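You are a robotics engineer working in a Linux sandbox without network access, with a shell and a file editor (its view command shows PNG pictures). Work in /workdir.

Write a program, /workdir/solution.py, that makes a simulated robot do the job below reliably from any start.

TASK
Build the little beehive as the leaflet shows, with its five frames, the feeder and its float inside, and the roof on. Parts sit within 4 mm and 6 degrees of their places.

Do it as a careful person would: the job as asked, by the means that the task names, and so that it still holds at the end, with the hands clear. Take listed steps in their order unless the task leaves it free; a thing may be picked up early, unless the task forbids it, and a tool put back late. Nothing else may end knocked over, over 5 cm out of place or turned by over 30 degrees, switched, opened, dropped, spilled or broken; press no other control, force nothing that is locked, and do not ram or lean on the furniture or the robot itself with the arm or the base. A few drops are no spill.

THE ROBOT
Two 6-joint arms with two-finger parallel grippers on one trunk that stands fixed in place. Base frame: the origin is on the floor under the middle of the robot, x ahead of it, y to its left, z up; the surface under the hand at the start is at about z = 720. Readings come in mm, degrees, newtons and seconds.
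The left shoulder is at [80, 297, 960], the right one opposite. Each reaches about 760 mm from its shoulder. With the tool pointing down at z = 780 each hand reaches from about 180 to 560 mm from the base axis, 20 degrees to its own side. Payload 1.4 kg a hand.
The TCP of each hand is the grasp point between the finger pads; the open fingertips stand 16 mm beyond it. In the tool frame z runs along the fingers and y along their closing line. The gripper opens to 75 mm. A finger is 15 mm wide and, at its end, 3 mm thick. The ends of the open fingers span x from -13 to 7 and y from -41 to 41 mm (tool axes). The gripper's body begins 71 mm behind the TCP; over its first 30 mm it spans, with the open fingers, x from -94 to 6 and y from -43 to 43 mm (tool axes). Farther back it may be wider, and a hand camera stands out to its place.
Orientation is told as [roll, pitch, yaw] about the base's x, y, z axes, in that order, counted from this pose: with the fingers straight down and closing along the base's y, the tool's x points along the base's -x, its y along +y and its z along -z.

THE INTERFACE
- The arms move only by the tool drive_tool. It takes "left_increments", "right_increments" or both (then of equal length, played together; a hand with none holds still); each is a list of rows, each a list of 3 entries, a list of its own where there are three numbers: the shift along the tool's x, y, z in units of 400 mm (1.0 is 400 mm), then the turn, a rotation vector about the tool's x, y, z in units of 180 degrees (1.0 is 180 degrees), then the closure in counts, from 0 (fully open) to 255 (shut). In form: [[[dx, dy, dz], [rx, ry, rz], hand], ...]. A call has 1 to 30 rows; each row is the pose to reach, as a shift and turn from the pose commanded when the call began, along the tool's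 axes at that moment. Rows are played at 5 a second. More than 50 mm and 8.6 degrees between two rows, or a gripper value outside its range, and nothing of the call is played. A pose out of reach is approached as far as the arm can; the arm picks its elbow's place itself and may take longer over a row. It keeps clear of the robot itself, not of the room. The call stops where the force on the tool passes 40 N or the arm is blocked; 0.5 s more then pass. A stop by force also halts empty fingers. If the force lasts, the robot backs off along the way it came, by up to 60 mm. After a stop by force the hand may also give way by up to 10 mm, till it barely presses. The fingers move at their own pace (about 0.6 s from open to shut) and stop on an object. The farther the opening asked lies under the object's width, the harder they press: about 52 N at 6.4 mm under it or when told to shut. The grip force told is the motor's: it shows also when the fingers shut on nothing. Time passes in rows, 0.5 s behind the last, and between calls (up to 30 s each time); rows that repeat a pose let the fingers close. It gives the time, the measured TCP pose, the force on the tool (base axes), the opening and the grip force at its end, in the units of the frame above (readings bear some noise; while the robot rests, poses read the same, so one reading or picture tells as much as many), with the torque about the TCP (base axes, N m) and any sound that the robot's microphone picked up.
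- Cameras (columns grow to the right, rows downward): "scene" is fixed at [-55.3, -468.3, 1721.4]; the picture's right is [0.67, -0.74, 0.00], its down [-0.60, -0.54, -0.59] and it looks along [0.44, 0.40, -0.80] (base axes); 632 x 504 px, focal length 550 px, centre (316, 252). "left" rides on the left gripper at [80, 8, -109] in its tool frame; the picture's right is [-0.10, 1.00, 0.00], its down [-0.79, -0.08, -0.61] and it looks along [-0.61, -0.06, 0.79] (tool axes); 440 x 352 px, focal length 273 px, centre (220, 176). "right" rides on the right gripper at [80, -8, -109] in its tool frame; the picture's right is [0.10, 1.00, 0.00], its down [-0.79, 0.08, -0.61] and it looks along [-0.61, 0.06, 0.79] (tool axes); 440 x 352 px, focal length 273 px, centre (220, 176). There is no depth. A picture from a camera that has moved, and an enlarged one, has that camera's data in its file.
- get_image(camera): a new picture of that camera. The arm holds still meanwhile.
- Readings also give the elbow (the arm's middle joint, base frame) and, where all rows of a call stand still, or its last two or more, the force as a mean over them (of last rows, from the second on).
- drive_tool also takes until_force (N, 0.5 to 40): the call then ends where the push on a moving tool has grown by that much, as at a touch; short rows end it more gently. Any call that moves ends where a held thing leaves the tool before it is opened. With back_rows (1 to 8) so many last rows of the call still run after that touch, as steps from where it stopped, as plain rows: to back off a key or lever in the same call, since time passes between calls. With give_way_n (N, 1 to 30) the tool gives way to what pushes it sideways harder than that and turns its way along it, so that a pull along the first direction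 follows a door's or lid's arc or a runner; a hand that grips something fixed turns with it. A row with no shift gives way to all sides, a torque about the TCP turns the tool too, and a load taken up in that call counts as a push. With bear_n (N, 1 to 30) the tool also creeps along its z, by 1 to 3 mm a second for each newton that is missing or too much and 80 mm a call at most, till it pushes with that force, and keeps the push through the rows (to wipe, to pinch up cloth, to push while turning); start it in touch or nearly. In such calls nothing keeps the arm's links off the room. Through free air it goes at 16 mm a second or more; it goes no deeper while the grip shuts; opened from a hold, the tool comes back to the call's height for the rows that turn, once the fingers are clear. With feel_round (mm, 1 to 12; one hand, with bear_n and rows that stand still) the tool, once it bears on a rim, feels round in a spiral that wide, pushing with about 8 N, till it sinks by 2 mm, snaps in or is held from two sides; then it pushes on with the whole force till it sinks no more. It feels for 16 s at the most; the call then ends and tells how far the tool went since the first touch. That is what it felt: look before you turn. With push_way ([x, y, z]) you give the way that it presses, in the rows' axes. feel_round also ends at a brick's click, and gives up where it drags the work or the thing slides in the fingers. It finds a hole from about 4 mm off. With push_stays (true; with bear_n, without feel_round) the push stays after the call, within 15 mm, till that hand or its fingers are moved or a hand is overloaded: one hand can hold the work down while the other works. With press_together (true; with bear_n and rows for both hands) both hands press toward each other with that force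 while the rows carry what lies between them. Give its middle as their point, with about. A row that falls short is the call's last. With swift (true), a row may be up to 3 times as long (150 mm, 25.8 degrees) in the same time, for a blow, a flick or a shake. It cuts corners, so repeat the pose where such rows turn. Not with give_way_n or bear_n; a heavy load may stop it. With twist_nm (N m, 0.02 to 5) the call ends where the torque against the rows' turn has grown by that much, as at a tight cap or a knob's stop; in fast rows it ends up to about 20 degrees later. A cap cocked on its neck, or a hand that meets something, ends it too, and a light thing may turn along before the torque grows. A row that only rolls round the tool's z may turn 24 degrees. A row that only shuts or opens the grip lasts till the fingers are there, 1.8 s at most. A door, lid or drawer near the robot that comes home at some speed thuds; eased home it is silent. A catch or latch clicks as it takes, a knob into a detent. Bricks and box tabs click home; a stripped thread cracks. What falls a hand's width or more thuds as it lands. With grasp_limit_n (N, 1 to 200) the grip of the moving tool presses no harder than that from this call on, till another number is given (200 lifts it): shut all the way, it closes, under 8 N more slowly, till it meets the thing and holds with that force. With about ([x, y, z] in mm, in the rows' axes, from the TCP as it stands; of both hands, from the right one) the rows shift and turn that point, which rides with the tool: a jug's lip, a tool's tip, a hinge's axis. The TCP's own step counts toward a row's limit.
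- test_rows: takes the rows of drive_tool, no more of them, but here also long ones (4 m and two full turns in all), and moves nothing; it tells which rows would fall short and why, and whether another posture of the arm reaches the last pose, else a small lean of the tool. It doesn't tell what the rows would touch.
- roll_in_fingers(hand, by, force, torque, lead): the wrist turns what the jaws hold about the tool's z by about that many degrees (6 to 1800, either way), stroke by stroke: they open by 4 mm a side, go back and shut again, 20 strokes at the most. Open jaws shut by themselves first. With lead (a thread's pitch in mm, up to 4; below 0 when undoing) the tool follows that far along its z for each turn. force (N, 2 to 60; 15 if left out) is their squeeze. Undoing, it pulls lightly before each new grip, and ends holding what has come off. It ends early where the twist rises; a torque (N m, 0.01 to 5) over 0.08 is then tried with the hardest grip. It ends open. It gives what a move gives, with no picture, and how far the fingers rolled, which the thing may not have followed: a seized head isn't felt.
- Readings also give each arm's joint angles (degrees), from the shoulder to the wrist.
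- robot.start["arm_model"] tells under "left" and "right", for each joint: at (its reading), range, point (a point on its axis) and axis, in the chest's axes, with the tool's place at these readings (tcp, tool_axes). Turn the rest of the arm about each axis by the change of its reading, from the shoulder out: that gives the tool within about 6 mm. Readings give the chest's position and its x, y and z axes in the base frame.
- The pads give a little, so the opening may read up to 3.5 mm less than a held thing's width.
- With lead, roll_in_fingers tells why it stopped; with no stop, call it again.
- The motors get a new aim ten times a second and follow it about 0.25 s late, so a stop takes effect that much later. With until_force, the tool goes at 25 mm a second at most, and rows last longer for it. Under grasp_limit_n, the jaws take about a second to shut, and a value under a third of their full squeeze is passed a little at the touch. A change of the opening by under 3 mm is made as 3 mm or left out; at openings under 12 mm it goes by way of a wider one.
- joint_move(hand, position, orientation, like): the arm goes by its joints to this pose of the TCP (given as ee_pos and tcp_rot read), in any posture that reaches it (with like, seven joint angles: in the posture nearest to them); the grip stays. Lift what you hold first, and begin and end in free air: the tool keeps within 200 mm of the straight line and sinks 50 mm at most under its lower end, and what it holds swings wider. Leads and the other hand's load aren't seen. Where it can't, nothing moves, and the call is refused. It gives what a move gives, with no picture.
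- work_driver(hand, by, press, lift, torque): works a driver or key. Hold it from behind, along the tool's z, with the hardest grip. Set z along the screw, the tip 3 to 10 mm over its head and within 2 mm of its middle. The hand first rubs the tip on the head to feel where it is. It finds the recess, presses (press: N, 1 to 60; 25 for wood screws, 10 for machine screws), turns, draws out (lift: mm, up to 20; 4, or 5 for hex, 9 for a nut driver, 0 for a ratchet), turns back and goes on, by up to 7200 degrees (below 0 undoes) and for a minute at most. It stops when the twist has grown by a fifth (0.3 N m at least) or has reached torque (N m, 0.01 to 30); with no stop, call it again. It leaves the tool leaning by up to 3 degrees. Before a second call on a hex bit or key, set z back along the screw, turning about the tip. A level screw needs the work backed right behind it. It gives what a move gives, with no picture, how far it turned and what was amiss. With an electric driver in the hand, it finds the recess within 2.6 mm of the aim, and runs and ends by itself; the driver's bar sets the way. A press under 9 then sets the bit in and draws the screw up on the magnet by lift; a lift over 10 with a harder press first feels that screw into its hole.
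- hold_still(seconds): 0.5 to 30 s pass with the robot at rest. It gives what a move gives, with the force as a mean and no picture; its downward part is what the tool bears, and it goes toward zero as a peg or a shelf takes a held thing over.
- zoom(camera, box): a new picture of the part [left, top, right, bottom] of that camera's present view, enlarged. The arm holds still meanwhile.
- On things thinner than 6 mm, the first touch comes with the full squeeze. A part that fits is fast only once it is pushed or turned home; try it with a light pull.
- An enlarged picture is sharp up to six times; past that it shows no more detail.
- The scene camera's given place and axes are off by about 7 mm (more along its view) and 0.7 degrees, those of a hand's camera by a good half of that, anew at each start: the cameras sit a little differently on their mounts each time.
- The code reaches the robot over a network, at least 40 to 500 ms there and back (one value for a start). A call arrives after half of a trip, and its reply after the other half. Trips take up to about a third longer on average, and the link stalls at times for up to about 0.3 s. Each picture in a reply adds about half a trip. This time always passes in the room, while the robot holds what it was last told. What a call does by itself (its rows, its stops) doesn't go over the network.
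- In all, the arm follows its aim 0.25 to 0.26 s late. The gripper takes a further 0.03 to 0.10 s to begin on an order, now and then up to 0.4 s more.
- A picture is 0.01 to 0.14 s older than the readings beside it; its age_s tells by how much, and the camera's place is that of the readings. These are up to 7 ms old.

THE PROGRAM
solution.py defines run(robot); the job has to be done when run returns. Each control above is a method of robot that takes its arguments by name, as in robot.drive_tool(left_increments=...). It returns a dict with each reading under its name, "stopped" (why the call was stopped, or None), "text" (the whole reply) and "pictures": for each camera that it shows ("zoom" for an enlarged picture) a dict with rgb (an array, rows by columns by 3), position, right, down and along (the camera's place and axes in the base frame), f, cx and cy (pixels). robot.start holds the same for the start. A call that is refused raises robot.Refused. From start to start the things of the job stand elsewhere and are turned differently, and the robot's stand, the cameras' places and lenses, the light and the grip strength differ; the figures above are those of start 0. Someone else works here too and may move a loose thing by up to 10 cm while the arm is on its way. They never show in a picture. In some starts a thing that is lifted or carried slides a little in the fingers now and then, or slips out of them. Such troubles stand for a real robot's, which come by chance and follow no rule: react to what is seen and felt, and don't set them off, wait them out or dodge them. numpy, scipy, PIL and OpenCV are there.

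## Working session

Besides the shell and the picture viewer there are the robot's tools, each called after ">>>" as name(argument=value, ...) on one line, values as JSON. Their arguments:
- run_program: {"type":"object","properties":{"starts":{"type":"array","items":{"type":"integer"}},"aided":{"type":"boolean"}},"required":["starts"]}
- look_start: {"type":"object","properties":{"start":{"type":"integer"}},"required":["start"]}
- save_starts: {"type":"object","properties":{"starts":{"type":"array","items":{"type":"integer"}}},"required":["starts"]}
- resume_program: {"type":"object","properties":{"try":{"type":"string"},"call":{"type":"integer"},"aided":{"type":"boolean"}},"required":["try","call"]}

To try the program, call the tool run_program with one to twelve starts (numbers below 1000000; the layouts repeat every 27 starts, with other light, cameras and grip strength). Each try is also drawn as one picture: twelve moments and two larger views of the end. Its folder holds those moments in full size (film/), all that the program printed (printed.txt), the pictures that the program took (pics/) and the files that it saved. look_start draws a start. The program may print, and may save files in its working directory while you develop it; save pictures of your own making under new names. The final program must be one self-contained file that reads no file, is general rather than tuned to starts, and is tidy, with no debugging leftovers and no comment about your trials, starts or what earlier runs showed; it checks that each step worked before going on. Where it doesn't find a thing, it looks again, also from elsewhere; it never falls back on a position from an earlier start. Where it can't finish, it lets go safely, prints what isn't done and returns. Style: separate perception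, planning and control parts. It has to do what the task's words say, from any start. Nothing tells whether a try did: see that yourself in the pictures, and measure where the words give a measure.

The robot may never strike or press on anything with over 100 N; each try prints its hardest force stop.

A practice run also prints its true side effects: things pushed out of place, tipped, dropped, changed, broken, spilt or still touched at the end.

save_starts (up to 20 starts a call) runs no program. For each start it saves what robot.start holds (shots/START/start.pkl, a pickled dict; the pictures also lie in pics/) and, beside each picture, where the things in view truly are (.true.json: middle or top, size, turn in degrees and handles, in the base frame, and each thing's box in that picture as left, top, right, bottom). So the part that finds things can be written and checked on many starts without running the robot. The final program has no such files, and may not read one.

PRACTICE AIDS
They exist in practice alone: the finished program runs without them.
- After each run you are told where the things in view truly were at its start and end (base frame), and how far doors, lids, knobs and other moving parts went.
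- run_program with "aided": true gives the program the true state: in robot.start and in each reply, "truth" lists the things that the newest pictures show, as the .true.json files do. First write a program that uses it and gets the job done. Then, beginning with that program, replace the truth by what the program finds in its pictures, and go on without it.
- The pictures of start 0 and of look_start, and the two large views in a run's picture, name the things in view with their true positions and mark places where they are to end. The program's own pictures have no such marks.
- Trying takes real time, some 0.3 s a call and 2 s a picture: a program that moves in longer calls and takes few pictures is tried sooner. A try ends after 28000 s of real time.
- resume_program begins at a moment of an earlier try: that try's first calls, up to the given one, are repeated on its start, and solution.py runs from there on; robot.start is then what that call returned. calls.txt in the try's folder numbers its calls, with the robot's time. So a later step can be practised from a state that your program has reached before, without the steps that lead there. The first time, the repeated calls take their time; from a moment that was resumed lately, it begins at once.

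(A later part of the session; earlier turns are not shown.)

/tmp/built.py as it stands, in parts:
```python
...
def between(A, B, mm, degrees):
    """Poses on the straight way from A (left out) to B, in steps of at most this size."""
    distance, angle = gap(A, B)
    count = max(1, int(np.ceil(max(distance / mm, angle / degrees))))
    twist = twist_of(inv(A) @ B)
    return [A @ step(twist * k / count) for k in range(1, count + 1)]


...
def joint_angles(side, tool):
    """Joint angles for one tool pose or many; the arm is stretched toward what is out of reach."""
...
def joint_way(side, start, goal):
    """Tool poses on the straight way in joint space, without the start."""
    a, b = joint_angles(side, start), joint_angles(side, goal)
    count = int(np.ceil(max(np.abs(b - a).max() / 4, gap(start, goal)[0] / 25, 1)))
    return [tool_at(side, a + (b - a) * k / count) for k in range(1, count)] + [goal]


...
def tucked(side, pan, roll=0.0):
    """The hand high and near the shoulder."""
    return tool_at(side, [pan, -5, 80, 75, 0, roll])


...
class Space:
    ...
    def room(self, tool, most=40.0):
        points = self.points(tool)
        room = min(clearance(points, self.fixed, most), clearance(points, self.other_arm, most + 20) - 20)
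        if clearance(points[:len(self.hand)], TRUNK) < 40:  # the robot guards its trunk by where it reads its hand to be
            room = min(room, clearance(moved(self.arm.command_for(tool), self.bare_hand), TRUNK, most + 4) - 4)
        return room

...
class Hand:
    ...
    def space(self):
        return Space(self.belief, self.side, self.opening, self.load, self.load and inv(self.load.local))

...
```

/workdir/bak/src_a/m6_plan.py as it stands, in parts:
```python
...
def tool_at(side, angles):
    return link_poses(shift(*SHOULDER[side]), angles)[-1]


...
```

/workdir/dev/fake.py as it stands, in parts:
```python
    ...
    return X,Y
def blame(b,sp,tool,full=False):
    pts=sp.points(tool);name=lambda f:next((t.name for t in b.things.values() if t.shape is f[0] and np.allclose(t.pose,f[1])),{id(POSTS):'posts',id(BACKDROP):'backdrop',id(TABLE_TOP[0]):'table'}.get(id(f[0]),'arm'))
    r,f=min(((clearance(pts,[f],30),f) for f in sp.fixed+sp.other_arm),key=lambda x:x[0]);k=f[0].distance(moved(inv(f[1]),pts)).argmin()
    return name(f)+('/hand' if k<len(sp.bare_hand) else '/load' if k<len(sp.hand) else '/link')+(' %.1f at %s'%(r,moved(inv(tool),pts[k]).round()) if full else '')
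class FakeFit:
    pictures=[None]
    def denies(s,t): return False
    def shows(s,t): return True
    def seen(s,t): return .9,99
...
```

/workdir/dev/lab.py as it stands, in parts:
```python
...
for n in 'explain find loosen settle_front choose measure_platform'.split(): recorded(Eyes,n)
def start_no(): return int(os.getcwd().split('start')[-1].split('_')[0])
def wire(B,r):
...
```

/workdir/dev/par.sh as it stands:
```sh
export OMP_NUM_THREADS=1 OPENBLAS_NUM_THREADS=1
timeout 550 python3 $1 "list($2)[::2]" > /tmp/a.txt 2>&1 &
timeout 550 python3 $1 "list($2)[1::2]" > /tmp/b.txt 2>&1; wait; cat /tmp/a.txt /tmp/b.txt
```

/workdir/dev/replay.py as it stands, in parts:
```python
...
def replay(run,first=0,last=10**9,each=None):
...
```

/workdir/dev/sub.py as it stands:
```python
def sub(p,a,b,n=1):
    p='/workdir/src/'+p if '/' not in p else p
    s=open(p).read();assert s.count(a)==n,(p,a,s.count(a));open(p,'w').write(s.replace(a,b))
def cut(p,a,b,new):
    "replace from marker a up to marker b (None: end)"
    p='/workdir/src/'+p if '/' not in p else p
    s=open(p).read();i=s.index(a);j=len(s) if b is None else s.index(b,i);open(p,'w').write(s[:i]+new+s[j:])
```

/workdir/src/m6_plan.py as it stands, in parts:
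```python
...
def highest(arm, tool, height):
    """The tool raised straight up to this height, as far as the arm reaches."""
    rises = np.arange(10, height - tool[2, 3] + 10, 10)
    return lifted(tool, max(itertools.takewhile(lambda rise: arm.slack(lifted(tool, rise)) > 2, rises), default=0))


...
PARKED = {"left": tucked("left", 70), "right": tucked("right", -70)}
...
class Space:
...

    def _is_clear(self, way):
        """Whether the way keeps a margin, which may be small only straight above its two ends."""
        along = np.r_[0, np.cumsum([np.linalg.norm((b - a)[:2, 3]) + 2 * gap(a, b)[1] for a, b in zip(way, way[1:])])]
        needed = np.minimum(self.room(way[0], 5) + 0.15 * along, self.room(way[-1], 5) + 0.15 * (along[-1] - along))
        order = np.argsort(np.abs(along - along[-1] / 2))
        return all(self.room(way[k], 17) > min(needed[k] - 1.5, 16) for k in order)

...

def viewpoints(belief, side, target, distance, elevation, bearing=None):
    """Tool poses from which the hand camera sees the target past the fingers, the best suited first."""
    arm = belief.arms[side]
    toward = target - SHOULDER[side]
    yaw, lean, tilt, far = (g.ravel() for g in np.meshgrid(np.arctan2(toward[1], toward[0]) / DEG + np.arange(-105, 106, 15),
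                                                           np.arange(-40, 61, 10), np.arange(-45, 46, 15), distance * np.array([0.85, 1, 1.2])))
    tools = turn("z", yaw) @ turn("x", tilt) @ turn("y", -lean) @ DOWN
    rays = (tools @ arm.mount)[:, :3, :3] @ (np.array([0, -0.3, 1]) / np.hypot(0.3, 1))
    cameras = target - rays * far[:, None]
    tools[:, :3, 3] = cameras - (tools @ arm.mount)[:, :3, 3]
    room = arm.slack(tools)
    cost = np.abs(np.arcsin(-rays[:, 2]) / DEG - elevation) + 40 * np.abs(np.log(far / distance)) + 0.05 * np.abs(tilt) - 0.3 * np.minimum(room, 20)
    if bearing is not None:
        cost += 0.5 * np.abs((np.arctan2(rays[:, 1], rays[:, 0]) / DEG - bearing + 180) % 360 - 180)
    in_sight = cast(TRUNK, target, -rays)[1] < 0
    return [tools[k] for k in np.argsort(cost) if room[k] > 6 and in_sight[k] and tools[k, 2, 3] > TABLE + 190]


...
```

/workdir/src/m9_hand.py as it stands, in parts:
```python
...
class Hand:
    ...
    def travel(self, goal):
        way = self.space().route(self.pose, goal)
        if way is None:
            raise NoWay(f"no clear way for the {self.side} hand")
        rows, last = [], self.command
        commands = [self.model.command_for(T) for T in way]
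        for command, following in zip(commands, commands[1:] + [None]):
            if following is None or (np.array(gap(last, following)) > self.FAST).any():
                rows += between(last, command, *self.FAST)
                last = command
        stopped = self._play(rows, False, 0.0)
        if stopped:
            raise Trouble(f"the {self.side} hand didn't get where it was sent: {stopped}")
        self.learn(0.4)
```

```bash
cd /workdir; cat src/m4_track.py
```

```text
from m3_belief import *

# ======================================================================================
# Perception 2: tracking. The shapes' edges are laid over a picture, matched to edges of the
# right colours, and the belief is corrected by what is left between them.
# ======================================================================================


def colour_features(rgb):
    r, g, b = np.moveaxis(np.log(rgb.astype(np.float32) + 12), -1, 0)
    return np.stack([r - g, b - g, (r + g + b) / 3], -1)


def sample(image, uv):
    flat = (uv.reshape(len(uv), -1, 2) - 0.5).astype(np.float32)
    values = cv2.remap(image, flat[..., 0], flat[..., 1], cv2.INTER_LINEAR, borderMode=cv2.BORDER_REPLICATE)
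    return values.reshape(uv.shape[:-1] + image.shape[2:])


def cast(shapes, origin, rays):
    """For each ray: how far it gets, which shape it hits (-1: none), the material, and 1 if a side face."""
    depth = np.where(rays[:, 2] < -1e-3, (TABLE - 2 - origin[2]) / np.minimum(rays[:, 2], -1e-3), 1e5)
    owner, material, side = np.full(len(rays), -1), np.zeros(len(rays), int), np.zeros(len(rays), int)
    for k, (shape, T) in enumerate(shapes):
        start, inverse = (origin - T[:3, 3]) @ T[:3, :3], 1 / (T[:3, :3].T @ rays.T + 1e-12)
        a, b = (shape.bounds - start)[..., None] * inverse
        leave = np.maximum(a, b).min(0)
        near = np.nonzero((np.minimum(a, b).max(0) < np.minimum(leave, depth)) & (leave > 0))[0]
        if not len(near):
            continue
        a, b = ((corner - start).T[..., None] * inverse[:, None, near] for corner in (shape.low, shape.high))
        enter = np.minimum(a, b)
        reach = enter.max(0)
        reach[(reach > np.maximum(a, b).min(0)) | (reach < 0)] = 1e9
        box, column = reach.argmin(0), np.arange(len(near))
        closer = reach[box, column] < depth[near]
        hit, box, column = near[closer], box[closer], column[closer]
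        depth[hit], owner[hit], material[hit] = reach[box, column], k, shape.material[box]
        side[hit] = np.abs(T[2, enter[:, box, column].argmax(0)]) < 0.6
    return depth, owner, material, side


class Picture:
    """A picture with its camera, which may be shrunk for coarse work."""

    def __init__(self, camera, rgb, focal, centre, table_colour):
        self.camera, self.rgb, self.focal, self.centre = camera, rgb, focal, np.array(centre, float)
        self.size = np.array(rgb.shape[1::-1])
        self.table_colour = table_colour
        self.smooth = cv2.GaussianBlur(rgb.astype(np.float32), (0, 0), 0.7)

    def shrunk(self, factor):
        width, height = self.size // factor
        small = cv2.resize(self.rgb[:height * factor, :width * factor], (width, height), interpolation=cv2.INTER_AREA)
        return self if factor == 1 else Picture(self.camera, small, self.focal / factor, self.centre / factor, self.table_colour)

    def colours(self, uv):
        return colour_features(sample(self.smooth, uv)) - self.table_colour

    def project(self, points):
        local = moved(inv(self.camera.pose), points)
        depth = np.maximum(local[..., 2], 1e-3)
        return self.centre + self.focal * local[..., :2] / depth[..., None], depth

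    def inside(self, uv, margin=0):
        return ((uv > margin) & (uv < self.size - margin)).all(-1)

    def rays(self, uv):
        """Rays through pixels, scaled so that the way along them is the depth."""
        return np.c_[(uv - self.centre) / self.focal, np.ones(len(uv))] @ self.camera.pose[:3, :3].T

    def cast(self, shapes, uv):
        return cast(shapes, self.camera.pose[:3, 3], self.rays(uv))

    def pixels(self, spacing, low=(0, 0), high=None):
        high = self.size if high is None else high
        return np.stack(np.meshgrid(*(np.arange(a + spacing / 2, b, spacing) for a, b in zip(low, high))), -1)


def colour_misfit(colours, material, side):
    """Squared distance in hue from a material, in units of its spread, which is wider in the shade.

    Gloss changes how rich a colour shows, so some of that is forgiven.
    """
    expected = COLOUR[material, side]
    hue = expected[..., :2]
    richness = np.clip((colours[..., :2] * hue).sum(-1) / ((hue ** 2).sum(-1) + 1e-6), 0.8, 1.35)
    shade = 1 + 1.6 * np.maximum(np.minimum(expected[..., 2], -0.5) - 0.15 - colours[..., 2], 0)
    return ((colours[..., :2] - richness[..., None] * hue) ** 2).sum(-1) / (COLOUR_SPREAD[material] * shade) ** 2


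class Edges:
    """The edge samples that should show in a picture, and the edges found across each of them."""

    SPACING, ASIDE, REACH = 5.0, 1.8, 13

    def __init__(self, picture, things, shapes):
        self.picture = picture
        columns = [self._samples(k, thing) for k, thing in enumerate(things)]
        self.thing, self.edge, self.points, self.uv, self.depth, self.normal = (np.concatenate(c) for c in zip(*columns))
        self.keep(picture.cast(shapes, self.uv)[0] > self.depth - 1.2)
        sides = [picture.cast(shapes, self.uv + sign * self.ASIDE * self.normal) for sign in (-1, 1)]
        owner, self.material, self.side = (np.stack([s[k] for s in sides], 1) for k in (1, 2, 3))
        contrast = np.diff(COLOUR[self.material, self.side], axis=1)[:, 0]
        self.keep((owner == self.thing[:, None]).any(1) & (self.material != MATERIAL["robot"]).all(1)
                  & ((np.abs(contrast).max(1) > 0.12) | (owner < 0).any(1)))
        if len(self.uv):
            self._find_candidates()

    def keep(self, mask):
        for name, value in vars(self).items():
            if isinstance(value, np.ndarray):
                setattr(self, name, value[mask])

    def _samples(self, k, thing):
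        shape, T = thing.shape, thing.pose
        points = moved(T, shape.points)
        uv, depth = self.picture.project(points)
        along = self.picture.project(points + SAMPLE_STEP * shape.along @ T[:3, :3].T)[0] - uv
        length = np.linalg.norm(along, axis=1) + 1e-9
        shown = (depth > 30) & self.picture.inside(uv, 5) & (points[:, 2] > TABLE + 2)
        chosen = shown & (np.diff(np.cumsum(np.minimum(length, self.SPACING) * shown) // self.SPACING, prepend=0) > 0)
        normal = (along / length[:, None])[:, ::-1] * [1, -1]
        return np.full(chosen.sum(), k), (shape.edge + 1000 * k)[chosen], points[chosen], uv[chosen], depth[chosen], normal[chosen]

    def _find_candidates(self):
        """Across each sample: where the picture has edges, and how well the colours on both sides fit."""
        across = np.arange(-self.REACH - 2, self.REACH + 2.1, 0.5)
        along = self.normal[:, ::-1] * [-1, 1]
        uv = self.uv[:, None] + across[:, None] * self.normal[:, None]
        profile = sum(sample(self.picture.smooth, uv + d * along[:, None]) for d in (-1.5, 0, 1.5)) / 3
        slope = np.linalg.norm(profile[:, 2:] - profile[:, :-2], axis=2)
        before, middle, after = slope[:, 2:-4], slope[:, 3:-3], slope[:, 4:-2]
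        strength = middle / (profile[:, 4:-4].mean(2) + 25)
        peak = (middle > before) & (middle >= after) & (strength > 0.025)
        self.offsets = across[4:-4] + 0.25 * (before - after) / np.minimum(before - 2 * middle + after, -1e-6) * peak
        colours = colour_features(profile) - self.picture.table_colour
        both = colours[:, :-8], colours[:, 8:]
        fit = peak * np.minimum(strength / 0.07, 1)
        for k, colour in enumerate(both):
            material, side = self.material[:, k, None], self.side[:, k, None]
            fit = fit * np.maximum(np.exp(-colour_misfit(colour, material, side) / 5), np.where(material == 0, 0.3, 0.01))
        expected = np.diff(COLOUR[self.material, self.side][..., 2], axis=1)
        self.fit = fit * np.maximum(np.exp(-((both[1] - both[0])[..., 2] - expected) ** 2 / 0.5), 0.15)

    def gradient(self):
        """How each sample moves across its edge (pixels) with a twist of its thing in the base frame."""
        C, picture = self.picture.camera.pose, self.picture
        local = np.c_[self.normal * picture.focal, -((self.uv - picture.centre) * self.normal).sum(1)]
        way = local / self.depth[:, None] @ C[:3, :3].T
        return np.c_[way, np.cross(self.points, way)]

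    def match(self, expected, window):
        """The likeliest offset of each sample's edge near the expected one, and the trust in it."""
        weights = self.fit * np.exp(-0.5 * ((self.offsets - expected[:, None]) / window[:, None]) ** 2)
        total = weights.sum(1)
        return (weights * self.offsets).sum(1) / (total + 1e-9), total / (total + 0.06)


class View:
    """One picture's part in a round of fitting: its edge samples as linear functions of the belief."""

    SHAPE_ERROR = 0.2

    def __init__(self, belief, picture, things, others, widest):
        self.edges = edges = Edges(picture, things, [(thing.shape, thing.pose) for thing in things] + others)
        shown, column = np.unique(edges.thing, return_inverse=True)
        self.D = np.concatenate([belief.relative(things[k], picture.camera) for k in shown] + [np.zeros((0, len(belief.cov)))])
        self.A = np.zeros((len(edges.uv), len(self.D)))
        np.put_along_axis(self.A, 6 * column[:, None] + np.arange(6), edges.gradient(), 1)
        vague = np.sqrt(np.maximum(((self.A @ (self.D @ belief.cov @ self.D.T)) * self.A).sum(1), 0))
        blur = self.SHAPE_ERROR * picture.focal / edges.depth
        self.least = np.hypot(0.72, blur)
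        self.window = np.maximum(np.clip(1.5 * vague + 1, 1, min(widest, 7)), self.least)
        self.shared = (0.25 ** 2 + blur ** 2) / 2

    def pull(self, twists, trust):
        """The information and the pull of the edges that match once the things have moved by these twists."""
        offsets, matched = self.edges.match(self.A @ twists, self.window)
        variance = self.window ** 2 / 2 + np.bincount(self.edges.edge, matched)[self.edges.edge] * self.shared
        weighted = self.A.T * (trust[self.edges.thing] * matched / variance)
        self.window = np.maximum(self.window * 0.76, self.least)
        return weighted @ self.A, weighted @ offsets

    def tally(self, twists, count):
        """For each thing: how many samples found their edge, and how many there are."""
        matched = self.edges.match(self.A @ twists, np.maximum(self.window, 1.15 * self.least))[1]
        return np.bincount(self.edges.thing, matched, count), np.bincount(self.edges.thing, minlength=count)


class Fit:
    """Corrects the belief by pictures: from shrunk ones and wide windows, where it is vague, down to the full ones."""

    def __init__(self, belief, pictures, ignored=()):
        self.belief, self.pictures, self.things = belief, pictures, belief.known()
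        self.others = belief.robot_shapes()
        self.trust = np.array([thing not in ignored for thing in self.things])
        self.change, self.gain = np.zeros(len(belief.cov)), None
        self.found, self.count = np.zeros((2, len(pictures), len(self.things)))
        reach = np.array([self._vagueness(picture) for picture in pictures])
        for _ in range(6 if self.things else 0):
            factor = np.clip(np.ceil(reach / 6), 1, 4).astype(int)
            last = reach.max() < 1.6 and self.gain is not None
            self._round([picture.shrunk(f) for picture, f in zip(pictures, factor)], reach / factor)
            reach = np.minimum(reach / 2.2, np.where(factor == 1, 1.5, 6.0 * (factor - 1)))
            if last or self.gain is None:
                break
        if self.gain is not None:
            D, K = self.gain
            B = belief.cov @ D.T
            belief.cov -= B @ ((K + K.T) / 2) @ B.T

    def _vagueness(self, picture):
        """How far (pixels) the vaguest thing in view may show from where it is believed to be."""
        worst = 0.0
        for thing in self.things:
            middle = thing.middle
            uv, depth = picture.project(middle)
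            if picture.inside(uv, -60) and depth > 30:
                A = picture.camera.pose[:3, :2].T @ adjoint(shift(*-middle))[:3] @ self.belief.relative(thing, picture.camera)
                worst = max(worst, np.sqrt(np.diag(A @ self.belief.cov @ A.T).max()) * picture.focal / depth)
        return 1.5 * worst + 1

    def _round(self, pictures, widest):
        views = {k: View(self.belief, picture, self.things, self.others, widest[k]) for k, picture in enumerate(pictures)}
        views = {k: view for k, view in views.items() if len(view.A) >= 6}
        if not views:
            return
        D = np.concatenate([view.D for view in views.values()])
        S, cuts = D @ self.belief.cov @ D.T, np.cumsum([len(view.D) for view in views.values()])[:-1]
        done, twists = D @ self.change, np.zeros(len(D))
        for _ in range(9):
            blocks, pulls = zip(*(view.pull(part, self.trust) for view, part in zip(views.values(), np.split(twists, cuts))))
            H = linalg.block_diag(*blocks)
            system = np.eye(len(D)) + H @ S
            pull = np.linalg.solve(system, np.concatenate(pulls) + H @ done)
            twists = S @ pull - done
        for (k, view), part in zip(views.items(), np.split(twists, cuts)):
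            self.found[k], self.count[k] = view.tally(part, len(self.things))
        change = self.belief.cov @ (D.T @ pull)
        self.belief.correct(change - self.change)
        self.change, self.gain = change, (D, np.linalg.solve(system, H))

    def seen(self, things):
        """The share of these things' edge samples that found an edge, and how many there were."""
        chosen = [thing in things for thing in self.things]
        count = self.count[:, chosen].sum()
        return self.found[:, chosen].sum() / max(count, 1), count

    def evidence(self, things):
        """Edges found count for these things' poses, edges missed against them."""
        share, count = self.seen(things)
        return (share - 0.55) * count

    def shows(self, things):
        share, count = self.seen(things)
        return count >= 10 and share >= 0.5

    def denies(self, things):
        share, count = self.seen(things)
        return count >= 10 and share < 0.5
```

```bash
cd /workdir/dev; cat > t18.py <<'E'
from replay import *
from fake import blame
import importlib,m5_search
E
python3 - <<'E'
s=open('/workdir/dev/fake.py').read()
a=s.index('def blame(');b=s.index('class FakeFit:')
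open('/workdir/dev/fake.py','w').write(s[:a]+s[b:])
t=open('/workdir/dev/lab.py').read()
open('/workdir/dev/lab.py','w').write(t.replace('def start_no():',s[a:b]+'def start_no():'))
E
cat > t18.py <<'E'
from replay import *
B=replay('27.3',681,734);b=B.belief;h=B.hands['left'];sp=h.space();print(joint_angles('left',h.pose).round(),joint_angles('left',PARKED['left']).round(),blame(b,sp,h.pose,1))
for T in joint_way('left',h.pose,PARKED['left'])[::3]+joint_way('left',h.pose,tucked('left',*joint_angles('left',h.pose)[[0,5]]))[::2]: print(round(sp.room(T),1),blame(b,sp,T,1))
E
OMP_NUM_THREADS=1 python3 t18.py 2>&1 | tail -30
```

```text
733 choose roof 0.87/729 0.87/729
[-90. -39. 113.  89. -39. -42.] [70. -5. 80. 75.  0.  0.] table/hand 30.0 at [  6. -41.  16.]
40.0 table/hand 30.0 at [  6. -41.  16.]
38.8 table/hand 30.0 at [  6. -41.  16.]
13.4 table/hand 30.0 at [  7. -41.  16.]
13.2 table/hand 30.0 at [  6. -41.  16.]
28.3 table/hand 30.0 at [  7. -41.  16.]
40.0 table/hand 30.0 at [  6. -41.  16.]
40.0 table/hand 30.0 at [  6. -41.  16.]
40.0 table/hand 30.0 at [  6. -41.  16.]
40.0 table/hand 30.0 at [  6. -41.  16.]
40.0 table/hand 30.0 at [  6. -41.  16.]
40.0 table/hand 30.0 at [  6. -41.  16.]
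40.0 table/hand 30.0 at [  6. -41.  16.]
40.0 table/hand 30.0 at [  6. -41.  16.]
40.0 table/hand 30.0 at [  6. -41.  16.]
40.0 table/hand 30.0 at [  6. -41.  16.]
40.0 table/hand 30.0 at [  6. -41.  16.]
31.3 table/hand 30.0 at [ 6. 41. 16.]
20.6 posts/hand 20.6 at [  6. -68. -59.]
2.2 posts/hand 2.2 at [  6. -68. -71.]
```

```bash
cd /workdir; python3 - <<'E'
import sys;sys.path.insert(0,'/workdir/dev')
from sub import *
f='/workdir/src/m6_plan.py'
cut(f,'''    def _is_clear(self, way):''','''def viewpoints(''','''    def _is_clear(self, way, margin):
        """Whether the way keeps a margin, which may be small only straight above its two ends."""
        along = np.r_[0, np.cumsum([np.linalg.norm((b - a)[:2, 3]) + 2 * gap(a, b)[1] for a, b in zip(way, way[1:])])]
        needed = np.minimum(self.room(way[0], 5) + 0.15 * along, self.room(way[-1], 5) + 0.15 * (along[-1] - along))
        order = np.argsort(np.abs(along - along[-1] / 2))
        return all(self.room(way[k], margin + 1) > min(needed[k] - 1.5, margin) for k in order)

    def _tucked_near(self, tool):
        pan, *_, roll = joint_angles(self.side, tool)
        return tucked(self.side, max(pan, -55) if self.side == "left" else min(pan, 55), roll)

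    def _detours(self, start, goal, persistent):
        """Poses to pass through, and the margin to keep: the plainest first, and in the end some at random."""
        for height, tucks in ((0, 0), (900, 0), (940, 0), (990, 0), (990, 1), (990, 2), (990, 3), (0, 1), (0, 3)):
            up, down = highest(self.arm, start, height), highest(self.arm, goal, height)
            yield [up] + [self._tucked_near(T) for bit, T in ((1, up), (2, down)) if tucks & bit] + [down], 16
        chance = np.random.default_rng(0)
        for _ in range(150 * persistent):
            up, down = (highest(self.arm, T, T[2, 3] + chance.uniform(0, 150)) for T in (start, goal))
            ends = joint_angles(self.side, np.array([up, down]))
            via = chance.dirichlet((1, 1)) @ ends + chance.normal((0, -10, -5, 0, 0, 0), 18)
            yield [up, tool_at(self.side, np.clip(via, JOINT_LOW + 8, JOINT_HIGH - 8)), down], 9

    def route(self, start, goal, persistent=False):
        """Tool poses from the start to the goal, or None."""
        for stops, margin in self._detours(start, goal, persistent):
            way = [start] + between(start, stops[0], 20, 5)
            way += [T for a, b in zip(stops, stops[1:]) for T in joint_way(self.side, a, b)] + between(stops[-1], goal, 20, 5)
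            if self._is_clear(way, margin):
                return way[1:]
        return None


''')
f='/workdir/src/m9_hand.py'
sub(f,"route(self.pose, goal)","route(self.pose, goal, persistent=True)")
E
cd dev; cat >> t18.py <<'E'
print(len(sp.route(h.pose,PARKED['left'])))
E
OMP_NUM_THREADS=1 python3 t18.py 2>&1 | tail -1;  bash par.sh fake.py "[4,13]" | cut -c1-300
```

```text
TypeError: object of type 'NoneType' has no len()
4 ok 425,320 39s 265 
13 ok 375,320 46s 281 
```

>>> run_program(starts=[4,5,6,8,9,12,13,27,28,29,34,38], aided=true)

```text
start 4: the program ran to its end; ended at 1027 s after 742 calls; force stops 0; side effects: none; picture: runs/028_start4/film.png
truly, at the start (base frame, mm): hive floor middle [420.0, 146.0, 785.0], turned -95.0 degrees; hive end wall middle [425.0, 530.0, 785.0], turned -90.0 degrees; hive end wall middle [425.0, 493.0, 785.0], turned -90.0 degrees; hive front wall middle [425.0, 450.0, 785.0], turned 0.0 degrees; hive back wall middle [425.0, 397.0, 785.0], turned 0.0 degrees; notched runner middle [425.0, 353.0, 743.0], turned 0.0 degrees; notched runner middle [425.0, 320.0, 743.0], turned 0.0 degrees; comb frame middle [455.0, -22.0, 774.0], turned -90.0 degrees; comb frame middle [455.0, -62.0, 774.0], turned -90.0 degrees; comb frame middle [455.0, -102.0, 774.0], turned -90.0 degrees; comb frame middle [455.0, -142.0, 774.0], turned -90.0 degrees; comb frame middle [455.0, -182.0, 774.0], turned -90.0 degrees; syrup feeder middle [455.0, -222.0, 774.0], turned -90.0 degrees; feeder float middle [279.0, -66.0, 726.0], turned 123.0 degrees; entrance block middle [241.0, 377.0, 735.0], turned -153.0 degrees; crown board middle [478.0, 719.0, 734.0], turned 161.0 degrees
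truly, at the end (base frame, mm): hive floor middle [415.0, 147.0, 785.0], turned -94.0 degrees; hive end wall middle [427.0, 40.0, 792.0], turned -94.0 degrees; hive front wall middle [365.0, 151.0, 792.0], turned 86.0 degrees; entrance block middle [347.0, 153.0, 750.0], turned 86.0 degrees; crown board middle [435.0, 146.0, 859.0], turned 86.0 degrees; feed hole cork middle [435.0, 145.0, 858.0], turned -159.0 degrees; hive roof middle [435.0, 146.0, 867.0], turned -95.0 degrees
done

start 5: the program ran to its end; ended at 1482 s after 1277 calls; force stops 0; side effects: none; picture: runs/028_start5/film.png
truly, at the start (base frame, mm): hive floor middle [293.0, 14.0, 785.0], turned -86.0 degrees; hive end wall middle [375.0, 380.0, 785.0], turned -90.0 degrees; hive end wall middle [375.0, 343.0, 785.0], turned -90.0 degrees; hive front wall middle [375.0, 299.0, 785.0], turned 0.0 degrees; hive back wall middle [375.0, 246.0, 785.0], turned 0.0 degrees; notched runner middle [375.0, 203.0, 743.0], turned 0.0 degrees; notched runner middle [375.0, 170.0, 743.0], turned 0.0 degrees; comb frame middle [405.0, -172.0, 774.0], turned -90.0 degrees; comb frame middle [405.0, -212.0, 774.0], turned -90.0 degrees; comb frame middle [405.0, -252.0, 774.0], turned -90.0 degrees; comb frame middle [405.0, -292.0, 774.0], turned -90.0 degrees; comb frame middle [405.0, -332.0, 774.0], turned -90.0 degrees; syrup feeder middle [405.0, -372.0, 774.0], turned -90.0 degrees; entrance block middle [193.0, 360.0, 735.0], turned -31.0 degrees; crown board middle [442.0, 559.0, 734.0], turned -117.0 degrees; feed hole cork middle [489.0, -77.0, 732.0], turned -171.0 degrees
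truly, at the end (base frame, mm): hive floor middle [325.0, 13.0, 785.0], turned -163.0 degrees; hive front wall middle [312.0, 62.0, 792.0], turned 17.0 degrees; comb frame middle [346.0, 0.0, 794.0], turned 16.0 degrees; entrance block middle [306.0, 78.0, 750.0], turned 17.0 degrees; crown board middle [331.0, -5.0, 859.0], turned -163.0 degrees; feed hole cork middle [331.0, -5.0, 858.0], turned 29.0 degrees; hive roof middle [332.0, -4.0, 867.0], turned -163.0 degrees
235 the back wall has caught on something
254 the back wall has caught on something
267 the back wall has caught on something
310 the back wall has caught on something
326 the back wall has caught on something
339 the back wall has caught on something
382 the back wall has caught on something
395 the back wall has caught on something
411 the back wall has caught on something
466 the back wall has caught on something
479 the back wall has caught on something
492 the back wall has caught on something
544 the back wall has caught on something
557 the back wall has caught on something
576 the back wall has caught on something
625 the back wall has caught on something
638 the back wall has caught on something
663 the back wall has caught on something
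728 the back wall stays 1.0 mm and 0.1 degrees from its place
done

start 6: the program ran to its end; ended at 1292 s after 742 calls; force stops 0; side effects: none; picture: runs/028_start6/film.png
truly, at the start (base frame, mm): hive floor middle [373.0, 181.0, 785.0], turned -91.0 degrees; hive end wall middle [375.0, 580.0, 785.0], turned -90.0 degrees; hive end wall middle [375.0, 543.0, 785.0], turned -90.0 degrees; hive front wall middle [375.0, 500.0, 785.0], turned 0.0 degrees; hive back wall middle [375.0, 447.0, 785.0], turned 0.0 degrees; notched runner middle [375.0, 403.0, 743.0], turned 0.0 degrees; notched runner middle [375.0, 370.0, 743.0], turned 0.0 degrees; comb frame middle [405.0, 28.0, 774.0], turned -90.0 degrees; comb frame middle [405.0, -12.0, 774.0], turned -90.0 degrees; comb frame middle [405.0, -52.0, 774.0], turned -90.0 degrees; comb frame middle [405.0, -92.0, 774.0], turned -90.0 degrees; comb frame middle [405.0, -132.0, 774.0], turned -90.0 degrees; syrup feeder middle [405.0, -172.0, 774.0], turned -90.0 degrees; feeder float middle [211.0, -1.0, 726.0], turned 29.0 degrees; entrance block middle [187.0, 105.0, 735.0], turned 57.0 degrees; crown board middle [370.0, 747.0, 734.0], turned 31.0 degrees
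truly, at the end (base frame, mm): hive floor middle [324.0, 217.0, 785.0], turned -140.0 degrees; entrance block middle [280.0, 269.0, 750.0], turned -140.0 degrees; crown board middle [336.0, 202.0, 859.0], turned -140.0 degrees; feed hole cork middle [337.0, 202.0, 858.0], turned 1.0 degrees; hive roof middle [337.0, 203.0, 867.0], turned 40.0 degrees
313 the runner 1 has slipped out of the fingers
done

start 8: the program ran to its end; ended at 1158 s after 854 calls; force stops 0; side effects: none; picture: runs/028_start8/film.png
truly, at the start (base frame, mm): hive floor middle [400.0, 49.0, 785.0], turned -100.0 degrees; hive end wall middle [375.0, 430.0, 785.0], turned -90.0 degrees; hive end wall middle [375.0, 393.0, 785.0], turned -90.0 degrees; hive front wall middle [375.0, 349.0, 785.0], turned 0.0 degrees; hive back wall middle [375.0, 296.0, 785.0], turned 0.0 degrees; notched runner middle [375.0, 253.0, 743.0], turned 0.0 degrees; notched runner middle [375.0, 220.0, 743.0], turned 0.0 degrees; comb frame middle [405.0, -122.0, 774.0], turned -90.0 degrees; comb frame middle [405.0, -162.0, 774.0], turned -90.0 degrees; comb frame middle [405.0, -202.0, 774.0], turned -90.0 degrees; comb frame middle [405.0, -242.0, 774.0], turned -90.0 degrees; comb frame middle [405.0, -282.0, 774.0], turned -90.0 degrees; syrup feeder middle [405.0, -322.0, 774.0], turned -90.0 degrees; feeder float middle [215.0, -296.0, 726.0], turned -119.0 degrees; crown board middle [373.0, 632.0, 734.0], turned 35.0 degrees; hive roof middle [261.0, -518.0, 754.0], turned 100.0 degrees
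truly, at the end (base frame, mm): hive floor middle [394.0, 51.0, 785.0], turned -99.0 degrees; hive end wall middle [397.0, -57.0, 792.0], turned -99.0 degrees; hive front wall middle [345.0, 59.0, 792.0], turned 81.0 degrees; entrance block middle [327.0, 61.0, 750.0], turned 81.0 degrees; crown board middle [414.0, 48.0, 859.0], turned -99.0 degrees; feed hole cork middle [414.0, 49.0, 858.0], turned -71.0 degrees; hive roof middle [414.0, 50.0, 867.0], turned -99.0 degrees
done

start 9: the program ran to its end; ended at 1151 s after 767 calls; force stops 0; side effects: none; picture: runs/028_start9/film.png
truly, at the start (base frame, mm): hive floor middle [514.0, 162.0, 785.0], turned 105.0 degrees; hive end wall middle [475.0, 530.0, 785.0], turned -90.0 degrees; hive end wall middle [475.0, 493.0, 785.0], turned -90.0 degrees; hive front wall middle [475.0, 449.0, 785.0], turned 0.0 degrees; hive back wall middle [475.0, 396.0, 785.0], turned 0.0 degrees; notched runner middle [475.0, 353.0, 743.0], turned 0.0 degrees; notched runner middle [475.0, 320.0, 743.0], turned 0.0 degrees; comb frame middle [505.0, -22.0, 774.0], turned -90.0 degrees; comb frame middle [505.0, -62.0, 774.0], turned -90.0 degrees; comb frame middle [505.0, -102.0, 774.0], turned -90.0 degrees; comb frame middle [505.0, -142.0, 774.0], turned -90.0 degrees; comb frame middle [505.0, -182.0, 774.0], turned -90.0 degrees; syrup feeder middle [505.0, -222.0, 774.0], turned -90.0 degrees; entrance block middle [321.0, 479.0, 735.0], turned -152.0 degrees; crown board middle [415.0, 715.0, 734.0], turned 37.0 degrees; hive roof middle [551.0, -419.0, 754.0], turned 47.0 degrees
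truly, at the end (base frame, mm): hive floor middle [371.0, 142.0, 785.0], turned -96.0 degrees; hive end wall middle [380.0, 35.0, 792.0], turned -96.0 degrees; hive front wall middle [321.0, 146.0, 792.0], turned 84.0 degrees; entrance block middle [304.0, 149.0, 750.0], turned 84.0 degrees; crown board middle [390.0, 141.0, 859.0], turned 84.0 degrees; feed hole cork middle [390.0, 142.0, 858.0], turned -65.0 degrees; hive roof middle [390.0, 142.0, 867.0], turned 84.0 degrees
done

start 12: the program ran to its end; ended at 1212 s after 841 calls; force stops 0; side effects: none; picture: runs/028_start12/film.png
truly, at the start (base frame, mm): hive floor middle [371.0, 152.0, 785.0], turned -18.0 degrees; hive end wall middle [425.0, 530.0, 785.0], turned -90.0 degrees; hive end wall middle [425.0, 493.0, 785.0], turned -90.0 degrees; hive front wall middle [425.0, 449.0, 785.0], turned 0.0 degrees; hive back wall middle [425.0, 396.0, 785.0], turned 0.0 degrees; notched runner middle [425.0, 353.0, 743.0], turned 0.0 degrees; notched runner middle [425.0, 320.0, 743.0], turned 0.0 degrees; comb frame middle [455.0, -22.0, 774.0], turned -90.0 degrees; comb frame middle [455.0, -62.0, 774.0], turned -90.0 degrees; comb frame middle [455.0, -102.0, 774.0], turned -90.0 degrees; comb frame middle [455.0, -142.0, 774.0], turned -90.0 degrees; comb frame middle [455.0, -182.0, 774.0], turned -90.0 degrees; syrup feeder middle [455.0, -222.0, 774.0], turned -90.0 degrees; feeder float middle [319.0, -147.0, 726.0], turned -91.0 degrees; entrance block middle [255.0, 539.0, 735.0], turned 88.0 degrees; crown board middle [415.0, 719.0, 734.0], turned 64.0 degrees
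truly, at the end (base frame, mm): hive floor middle [330.0, 159.0, 785.0], turned -146.0 degrees; hive front wall middle [303.0, 202.0, 792.0], turned 34.0 degrees; entrance block middle [292.0, 216.0, 750.0], turned 34.0 degrees; crown board middle [340.0, 144.0, 859.0], turned -146.0 degrees; feed hole cork middle [341.0, 144.0, 858.0], turned 30.0 degrees; hive roof middle [341.0, 145.0, 867.0], turned 33.0 degrees
326 the runner 2 has slipped out of the fingers
done

start 13: the program ran to its end; ended at 842 s after 424 calls; force stops 0; side effects: hv gate on the floor; picture: runs/028_start13/film.png
truly, at the start (base frame, mm): hive floor middle [353.0, 139.0, 785.0], turned -88.0 degrees; hive end wall middle [375.0, 530.0, 785.0], turned -90.0 degrees; hive end wall middle [375.0, 493.0, 785.0], turned -90.0 degrees; hive front wall middle [375.0, 449.0, 785.0], turned 0.0 degrees; hive back wall middle [375.0, 396.0, 785.0], turned 0.0 degrees; notched runner middle [375.0, 353.0, 743.0], turned 0.0 degrees; notched runner middle [375.0, 320.0, 743.0], turned 0.0 degrees; comb frame middle [405.0, -22.0, 774.0], turned -90.0 degrees; comb frame middle [405.0, -62.0, 774.0], turned -90.0 degrees; comb frame middle [405.0, -102.0, 774.0], turned -90.0 degrees; comb frame middle [405.0, -142.0, 774.0], turned -90.0 degrees; comb frame middle [405.0, -182.0, 774.0], turned -90.0 degrees; syrup feeder middle [405.0, -222.0, 774.0], turned -90.0 degrees; feeder float middle [262.0, -97.0, 726.0], turned -138.0 degrees; entrance block middle [205.0, 145.0, 735.0], turned 99.0 degrees; crown board middle [331.0, 718.0, 734.0], turned 96.0 degrees
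truly, at the end (base frame, mm): hive floor middle [365.0, 138.0, 785.0], turned -92.0 degrees; hive end wall middle [388.0, 243.0, 792.0], turned -91.0 degrees; hive end wall middle [383.0, 31.0, 792.0], turned -92.0 degrees; hive front wall middle [315.0, 139.0, 792.0], turned 88.0 degrees; hive back wall middle [454.0, 136.0, 792.0], turned -92.0 degrees; notched runner middle [375.0, 353.0, 743.0], turned 0.0 degrees; notched runner middle [375.0, 320.0, 743.0], turned 0.0 degrees; comb frame middle [405.0, -22.0, 774.0], turned -90.0 degrees; comb frame middle [405.0, -62.0, 774.0], turned -90.0 degrees; comb frame middle [405.0, -102.0, 774.0], turned -90.0 degrees; comb frame middle [405.0, -142.0, 774.0], turned -90.0 degrees; comb frame middle [405.0, -182.0, 774.0], turned -90.0 degrees; syrup feeder middle [405.0, -222.0, 774.0], turned -90.0 degrees; feeder float middle [262.0, -97.0, 726.0], turned -138.0 degrees; entrance block middle [690.0, -797.0, 6.0], turned 34.0 degrees; crown board middle [331.0, 718.0, 734.0], turned 96.0 degrees
362 can't find: entrance block
372 the fingers didn't shut on the entrance block
383 the fingers didn't shut on the entrance block
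392 the fingers didn't shut on the entrance block
402 the fingers didn't shut on the entrance block
411 the fingers didn't shut on the entrance block
420 the fingers didn't shut on the entrance block
421 FAILED entrance block Trouble("the entrance block isn't in its place")

start 27: the program ran to its end; ended at 1075 s after 830 calls; force stops 0; side effects: none; picture: runs/028_start27/film.png
truly, at the start (base frame, mm): hive floor middle [484.0, 207.0, 785.0], turned 179.0 degrees; hive end wall middle [475.0, 580.0, 785.0], turned -90.0 degrees; hive end wall middle [475.0, 543.0, 785.0], turned -90.0 degrees; hive front wall middle [475.0, 500.0, 785.0], turned 0.0 degrees; hive back wall middle [475.0, 447.0, 785.0], turned 0.0 degrees; notched runner middle [475.0, 403.0, 743.0], turned 0.0 degrees; notched runner middle [475.0, 370.0, 743.0], turned 0.0 degrees; comb frame middle [505.0, 28.0, 774.0], turned -90.0 degrees; comb frame middle [505.0, -12.0, 774.0], turned -90.0 degrees; comb frame middle [505.0, -52.0, 774.0], turned -90.0 degrees; comb frame middle [505.0, -92.0, 774.0], turned -90.0 degrees; comb frame middle [505.0, -132.0, 774.0], turned -90.0 degrees; syrup feeder middle [505.0, -172.0, 774.0], turned -90.0 degrees; feeder float middle [348.0, -10.0, 726.0], turned -3.0 degrees; entrance block middle [309.0, 352.0, 735.0], turned -97.0 degrees; crown board middle [557.0, 756.0, 734.0], turned 158.0 degrees
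truly, at the end (base frame, mm): hive floor middle [351.0, 175.0, 785.0], turned -151.0 degrees; hive front wall middle [327.0, 218.0, 792.0], turned 29.0 degrees; entrance block middle [318.0, 234.0, 750.0], turned -151.0 degrees; crown board middle [361.0, 158.0, 859.0], turned 29.0 degrees; feed hole cork middle [361.0, 158.0, 858.0], turned 58.0 degrees; hive roof middle [361.0, 158.0, 867.0], turned -151.0 degrees
216 the back wall has slipped out of the fingers
779 the roof has slipped out of the fingers
done

start 28: the program ran to its end; ended at 1079 s after 747 calls; force stops 0; side effects: none; picture: runs/028_start28/film.png
truly, at the start (base frame, mm): hive floor middle [475.0, 43.0, 785.0], turned -81.0 degrees; hive end wall middle [525.0, 430.0, 785.0], turned -90.0 degrees; hive end wall middle [525.0, 393.0, 785.0], turned -90.0 degrees; hive front wall middle [525.0, 349.0, 785.0], turned 0.0 degrees; hive back wall middle [525.0, 296.0, 785.0], turned 0.0 degrees; notched runner middle [525.0, 253.0, 743.0], turned 0.0 degrees; notched runner middle [525.0, 220.0, 743.0], turned 0.0 degrees; comb frame middle [555.0, -122.0, 774.0], turned -90.0 degrees; comb frame middle [555.0, -162.0, 774.0], turned -90.0 degrees; comb frame middle [555.0, -202.0, 774.0], turned -90.0 degrees; comb frame middle [555.0, -242.0, 774.0], turned -90.0 degrees; comb frame middle [555.0, -282.0, 774.0], turned -90.0 degrees; syrup feeder middle [555.0, -322.0, 774.0], turned -90.0 degrees; feeder float middle [355.0, -189.0, 726.0], turned -141.0 degrees; entrance block middle [338.0, 241.0, 735.0], turned 118.0 degrees; crown board middle [493.0, 624.0, 734.0], turned -132.0 degrees
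truly, at the end (base frame, mm): hive floor middle [421.0, 67.0, 785.0], turned 178.0 degrees; hive end wall middle [526.0, 47.0, 792.0], turned 178.0 degrees; hive end wall middle [314.0, 50.0, 792.0], turned 178.0 degrees; hive front wall middle [422.0, 117.0, 792.0], turned -2.0 degrees; hive back wall middle [420.0, -21.0, 792.0], turned 178.0 degrees; notched runner middle [422.0, 112.0, 828.0], turned -2.0 degrees; notched runner middle [420.0, -15.0, 828.0], turned -2.0 degrees; comb frame middle [496.0, 48.0, 794.0], turned -1.0 degrees; comb frame middle [466.0, 48.0, 794.0], turned -1.0 degrees; comb frame middle [436.0, 48.0, 794.0], turned -1.0 degrees; comb frame middle [406.0, 49.0, 794.0], turned -1.0 degrees; comb frame middle [376.0, 50.0, 794.0], turned -1.0 degrees; syrup feeder middle [345.0, 51.0, 794.0], turned -1.0 degrees; entrance block middle [423.0, 135.0, 750.0], turned 178.0 degrees; crown board middle [493.0, 624.0, 734.0], turned -132.0 degrees; feed hole cork middle [381.0, -273.0, 732.0], turned 141.0 degrees
744 can't find: float
744 no way to bring the float to its place
744 no way to bring the float to its place
744 no way to bring the float to its place
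744 no way to bring the float to its place
744 no way to bring the float to its place
744 no way to bring the float to its place
744 FAILED float Trouble("the float isn't in its place")

start 29: the program ran to its end; ended at 1120 s after 841 calls; force stops 0; side effects: none; picture: runs/028_start29/film.png
truly, at the start (base frame, mm): hive floor middle [441.0, 184.0, 785.0], turned 97.0 degrees; hive end wall middle [475.0, 580.0, 785.0], turned -90.0 degrees; hive end wall middle [475.0, 543.0, 785.0], turned -90.0 degrees; hive front wall middle [475.0, 499.0, 785.0], turned 0.0 degrees; hive back wall middle [475.0, 446.0, 785.0], turned 0.0 degrees; notched runner middle [475.0, 403.0, 743.0], turned 0.0 degrees; notched runner middle [475.0, 370.0, 743.0], turned 0.0 degrees; comb frame middle [505.0, 28.0, 774.0], turned -90.0 degrees; comb frame middle [505.0, -12.0, 774.0], turned -90.0 degrees; comb frame middle [505.0, -52.0, 774.0], turned -90.0 degrees; comb frame middle [505.0, -92.0, 774.0], turned -90.0 degrees; comb frame middle [505.0, -132.0, 774.0], turned -90.0 degrees; syrup feeder middle [505.0, -172.0, 774.0], turned -90.0 degrees; feeder float middle [290.0, -266.0, 726.0], turned 158.0 degrees; entrance block middle [291.0, 599.0, 735.0], turned 76.0 degrees; crown board middle [513.0, 765.0, 734.0], turned 152.0 degrees
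truly, at the end (base frame, mm): hive floor middle [358.0, 199.0, 785.0], turned -150.0 degrees; hive end wall middle [274.0, 131.0, 792.0], turned -150.0 degrees; hive back wall middle [404.0, 123.0, 792.0], turned -150.0 degrees; crown board middle [367.0, 183.0, 859.0], turned 30.0 degrees; feed hole cork middle [366.0, 182.0, 858.0], turned -139.0 degrees; hive roof middle [368.0, 184.0, 867.0], turned 30.0 degrees
639 the float has slipped out of the fingers
705 the crown board has slipped out of the fingers
717 the crown board has been moved
done

start 34: the program ran to its end; ended at 961 s after 788 calls; force stops 0; side effects: none; picture: runs/028_start34/film.png
truly, at the start (base frame, mm): hive floor middle [465.0, -10.0, 785.0], turned 178.0 degrees; hive end wall middle [475.0, 380.0, 785.0], turned -90.0 degrees; hive end wall middle [475.0, 343.0, 785.0], turned -90.0 degrees; hive front wall middle [475.0, 299.0, 785.0], turned 0.0 degrees; hive back wall middle [475.0, 246.0, 785.0], turned 0.0 degrees; notched runner middle [475.0, 203.0, 743.0], turned 0.0 degrees; notched runner middle [475.0, 170.0, 743.0], turned 0.0 degrees; comb frame middle [505.0, -172.0, 774.0], turned -90.0 degrees; comb frame middle [505.0, -212.0, 774.0], turned -90.0 degrees; comb frame middle [505.0, -252.0, 774.0], turned -90.0 degrees; comb frame middle [505.0, -292.0, 774.0], turned -90.0 degrees; comb frame middle [505.0, -332.0, 774.0], turned -90.0 degrees; syrup feeder middle [505.0, -372.0, 774.0], turned -90.0 degrees; feeder float middle [285.0, 4.0, 726.0], turned -7.0 degrees; entrance block middle [296.0, 374.0, 735.0], turned 107.0 degrees; crown board middle [500.0, 566.0, 734.0], turned -52.0 degrees
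truly, at the end (base frame, mm): hive floor middle [341.0, 23.0, 785.0], turned -173.0 degrees; hive end wall middle [238.0, -9.0, 792.0], turned -173.0 degrees; hive back wall middle [353.0, -65.0, 792.0], turned -173.0 degrees; comb frame middle [330.0, 3.0, 794.0], turned 6.0 degrees; crown board middle [342.0, 4.0, 859.0], turned -173.0 degrees; hive roof middle [344.0, 4.0, 867.0], turned -173.0 degrees
356 the runner 2 has slipped out of the fingers
644 the float has slipped out of the fingers
done

start 38: the program ran to its end; ended at 1020 s after 733 calls; force stops 0; side effects: none; picture: runs/028_start38/film.png
truly, at the start (base frame, mm): hive floor middle [451.0, 100.0, 785.0], turned -95.0 degrees; hive end wall middle [475.0, 480.0, 785.0], turned -90.0 degrees; hive end wall middle [475.0, 443.0, 785.0], turned -90.0 degrees; hive front wall middle [475.0, 399.0, 785.0], turned 0.0 degrees; hive back wall middle [475.0, 346.0, 785.0], turned 0.0 degrees; notched runner middle [475.0, 303.0, 743.0], turned 0.0 degrees; notched runner middle [475.0, 270.0, 743.0], turned 0.0 degrees; comb frame middle [505.0, -72.0, 774.0], turned -90.0 degrees; comb frame middle [505.0, -112.0, 774.0], turned -90.0 degrees; comb frame middle [505.0, -152.0, 774.0], turned -90.0 degrees; comb frame middle [505.0, -192.0, 774.0], turned -90.0 degrees; comb frame middle [505.0, -232.0, 774.0], turned -90.0 degrees; syrup feeder middle [505.0, -272.0, 774.0], turned -90.0 degrees; feeder float middle [378.0, -124.0, 726.0], turned -169.0 degrees; entrance block middle [276.0, 157.0, 735.0], turned 50.0 degrees; crown board middle [458.0, 654.0, 734.0], turned 38.0 degrees
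truly, at the end (base frame, mm): hive floor middle [385.0, 101.0, 785.0], turned -93.0 degrees; hive end wall middle [412.0, 206.0, 792.0], turned -93.0 degrees; hive end wall middle [400.0, -6.0, 792.0], turned -93.0 degrees; hive front wall middle [335.0, 104.0, 792.0], turned 87.0 degrees; hive back wall middle [474.0, 96.0, 792.0], turned -93.0 degrees; notched runner middle [341.0, 104.0, 828.0], turned -93.0 degrees; notched runner middle [468.0, 97.0, 828.0], turned -93.0 degrees; comb frame middle [409.0, 175.0, 794.0], turned -93.0 degrees; comb frame middle [407.0, 145.0, 794.0], turned -93.0 degrees; comb frame middle [405.0, 116.0, 794.0], turned -93.0 degrees; comb frame middle [404.0, 85.0, 794.0], turned -93.0 degrees; comb frame middle [403.0, 56.0, 794.0], turned -93.0 degrees; syrup feeder middle [402.0, 26.0, 794.0], turned -93.0 degrees; entrance block middle [318.0, 105.0, 750.0], turned -93.0 degrees; crown board middle [458.0, 654.0, 734.0], turned 38.0 degrees; feed hole cork middle [312.0, -133.0, 732.0], turned 70.0 degrees
730 can't find: float
730 no way to bring the float to its place
730 no way to bring the float to its place
730 no way to bring the float to its place
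730 no way to bring the float to its place
730 no way to bring the float to its place
730 no way to bring the float to its place
730 FAILED float Trouble("the float isn't in its place")
```

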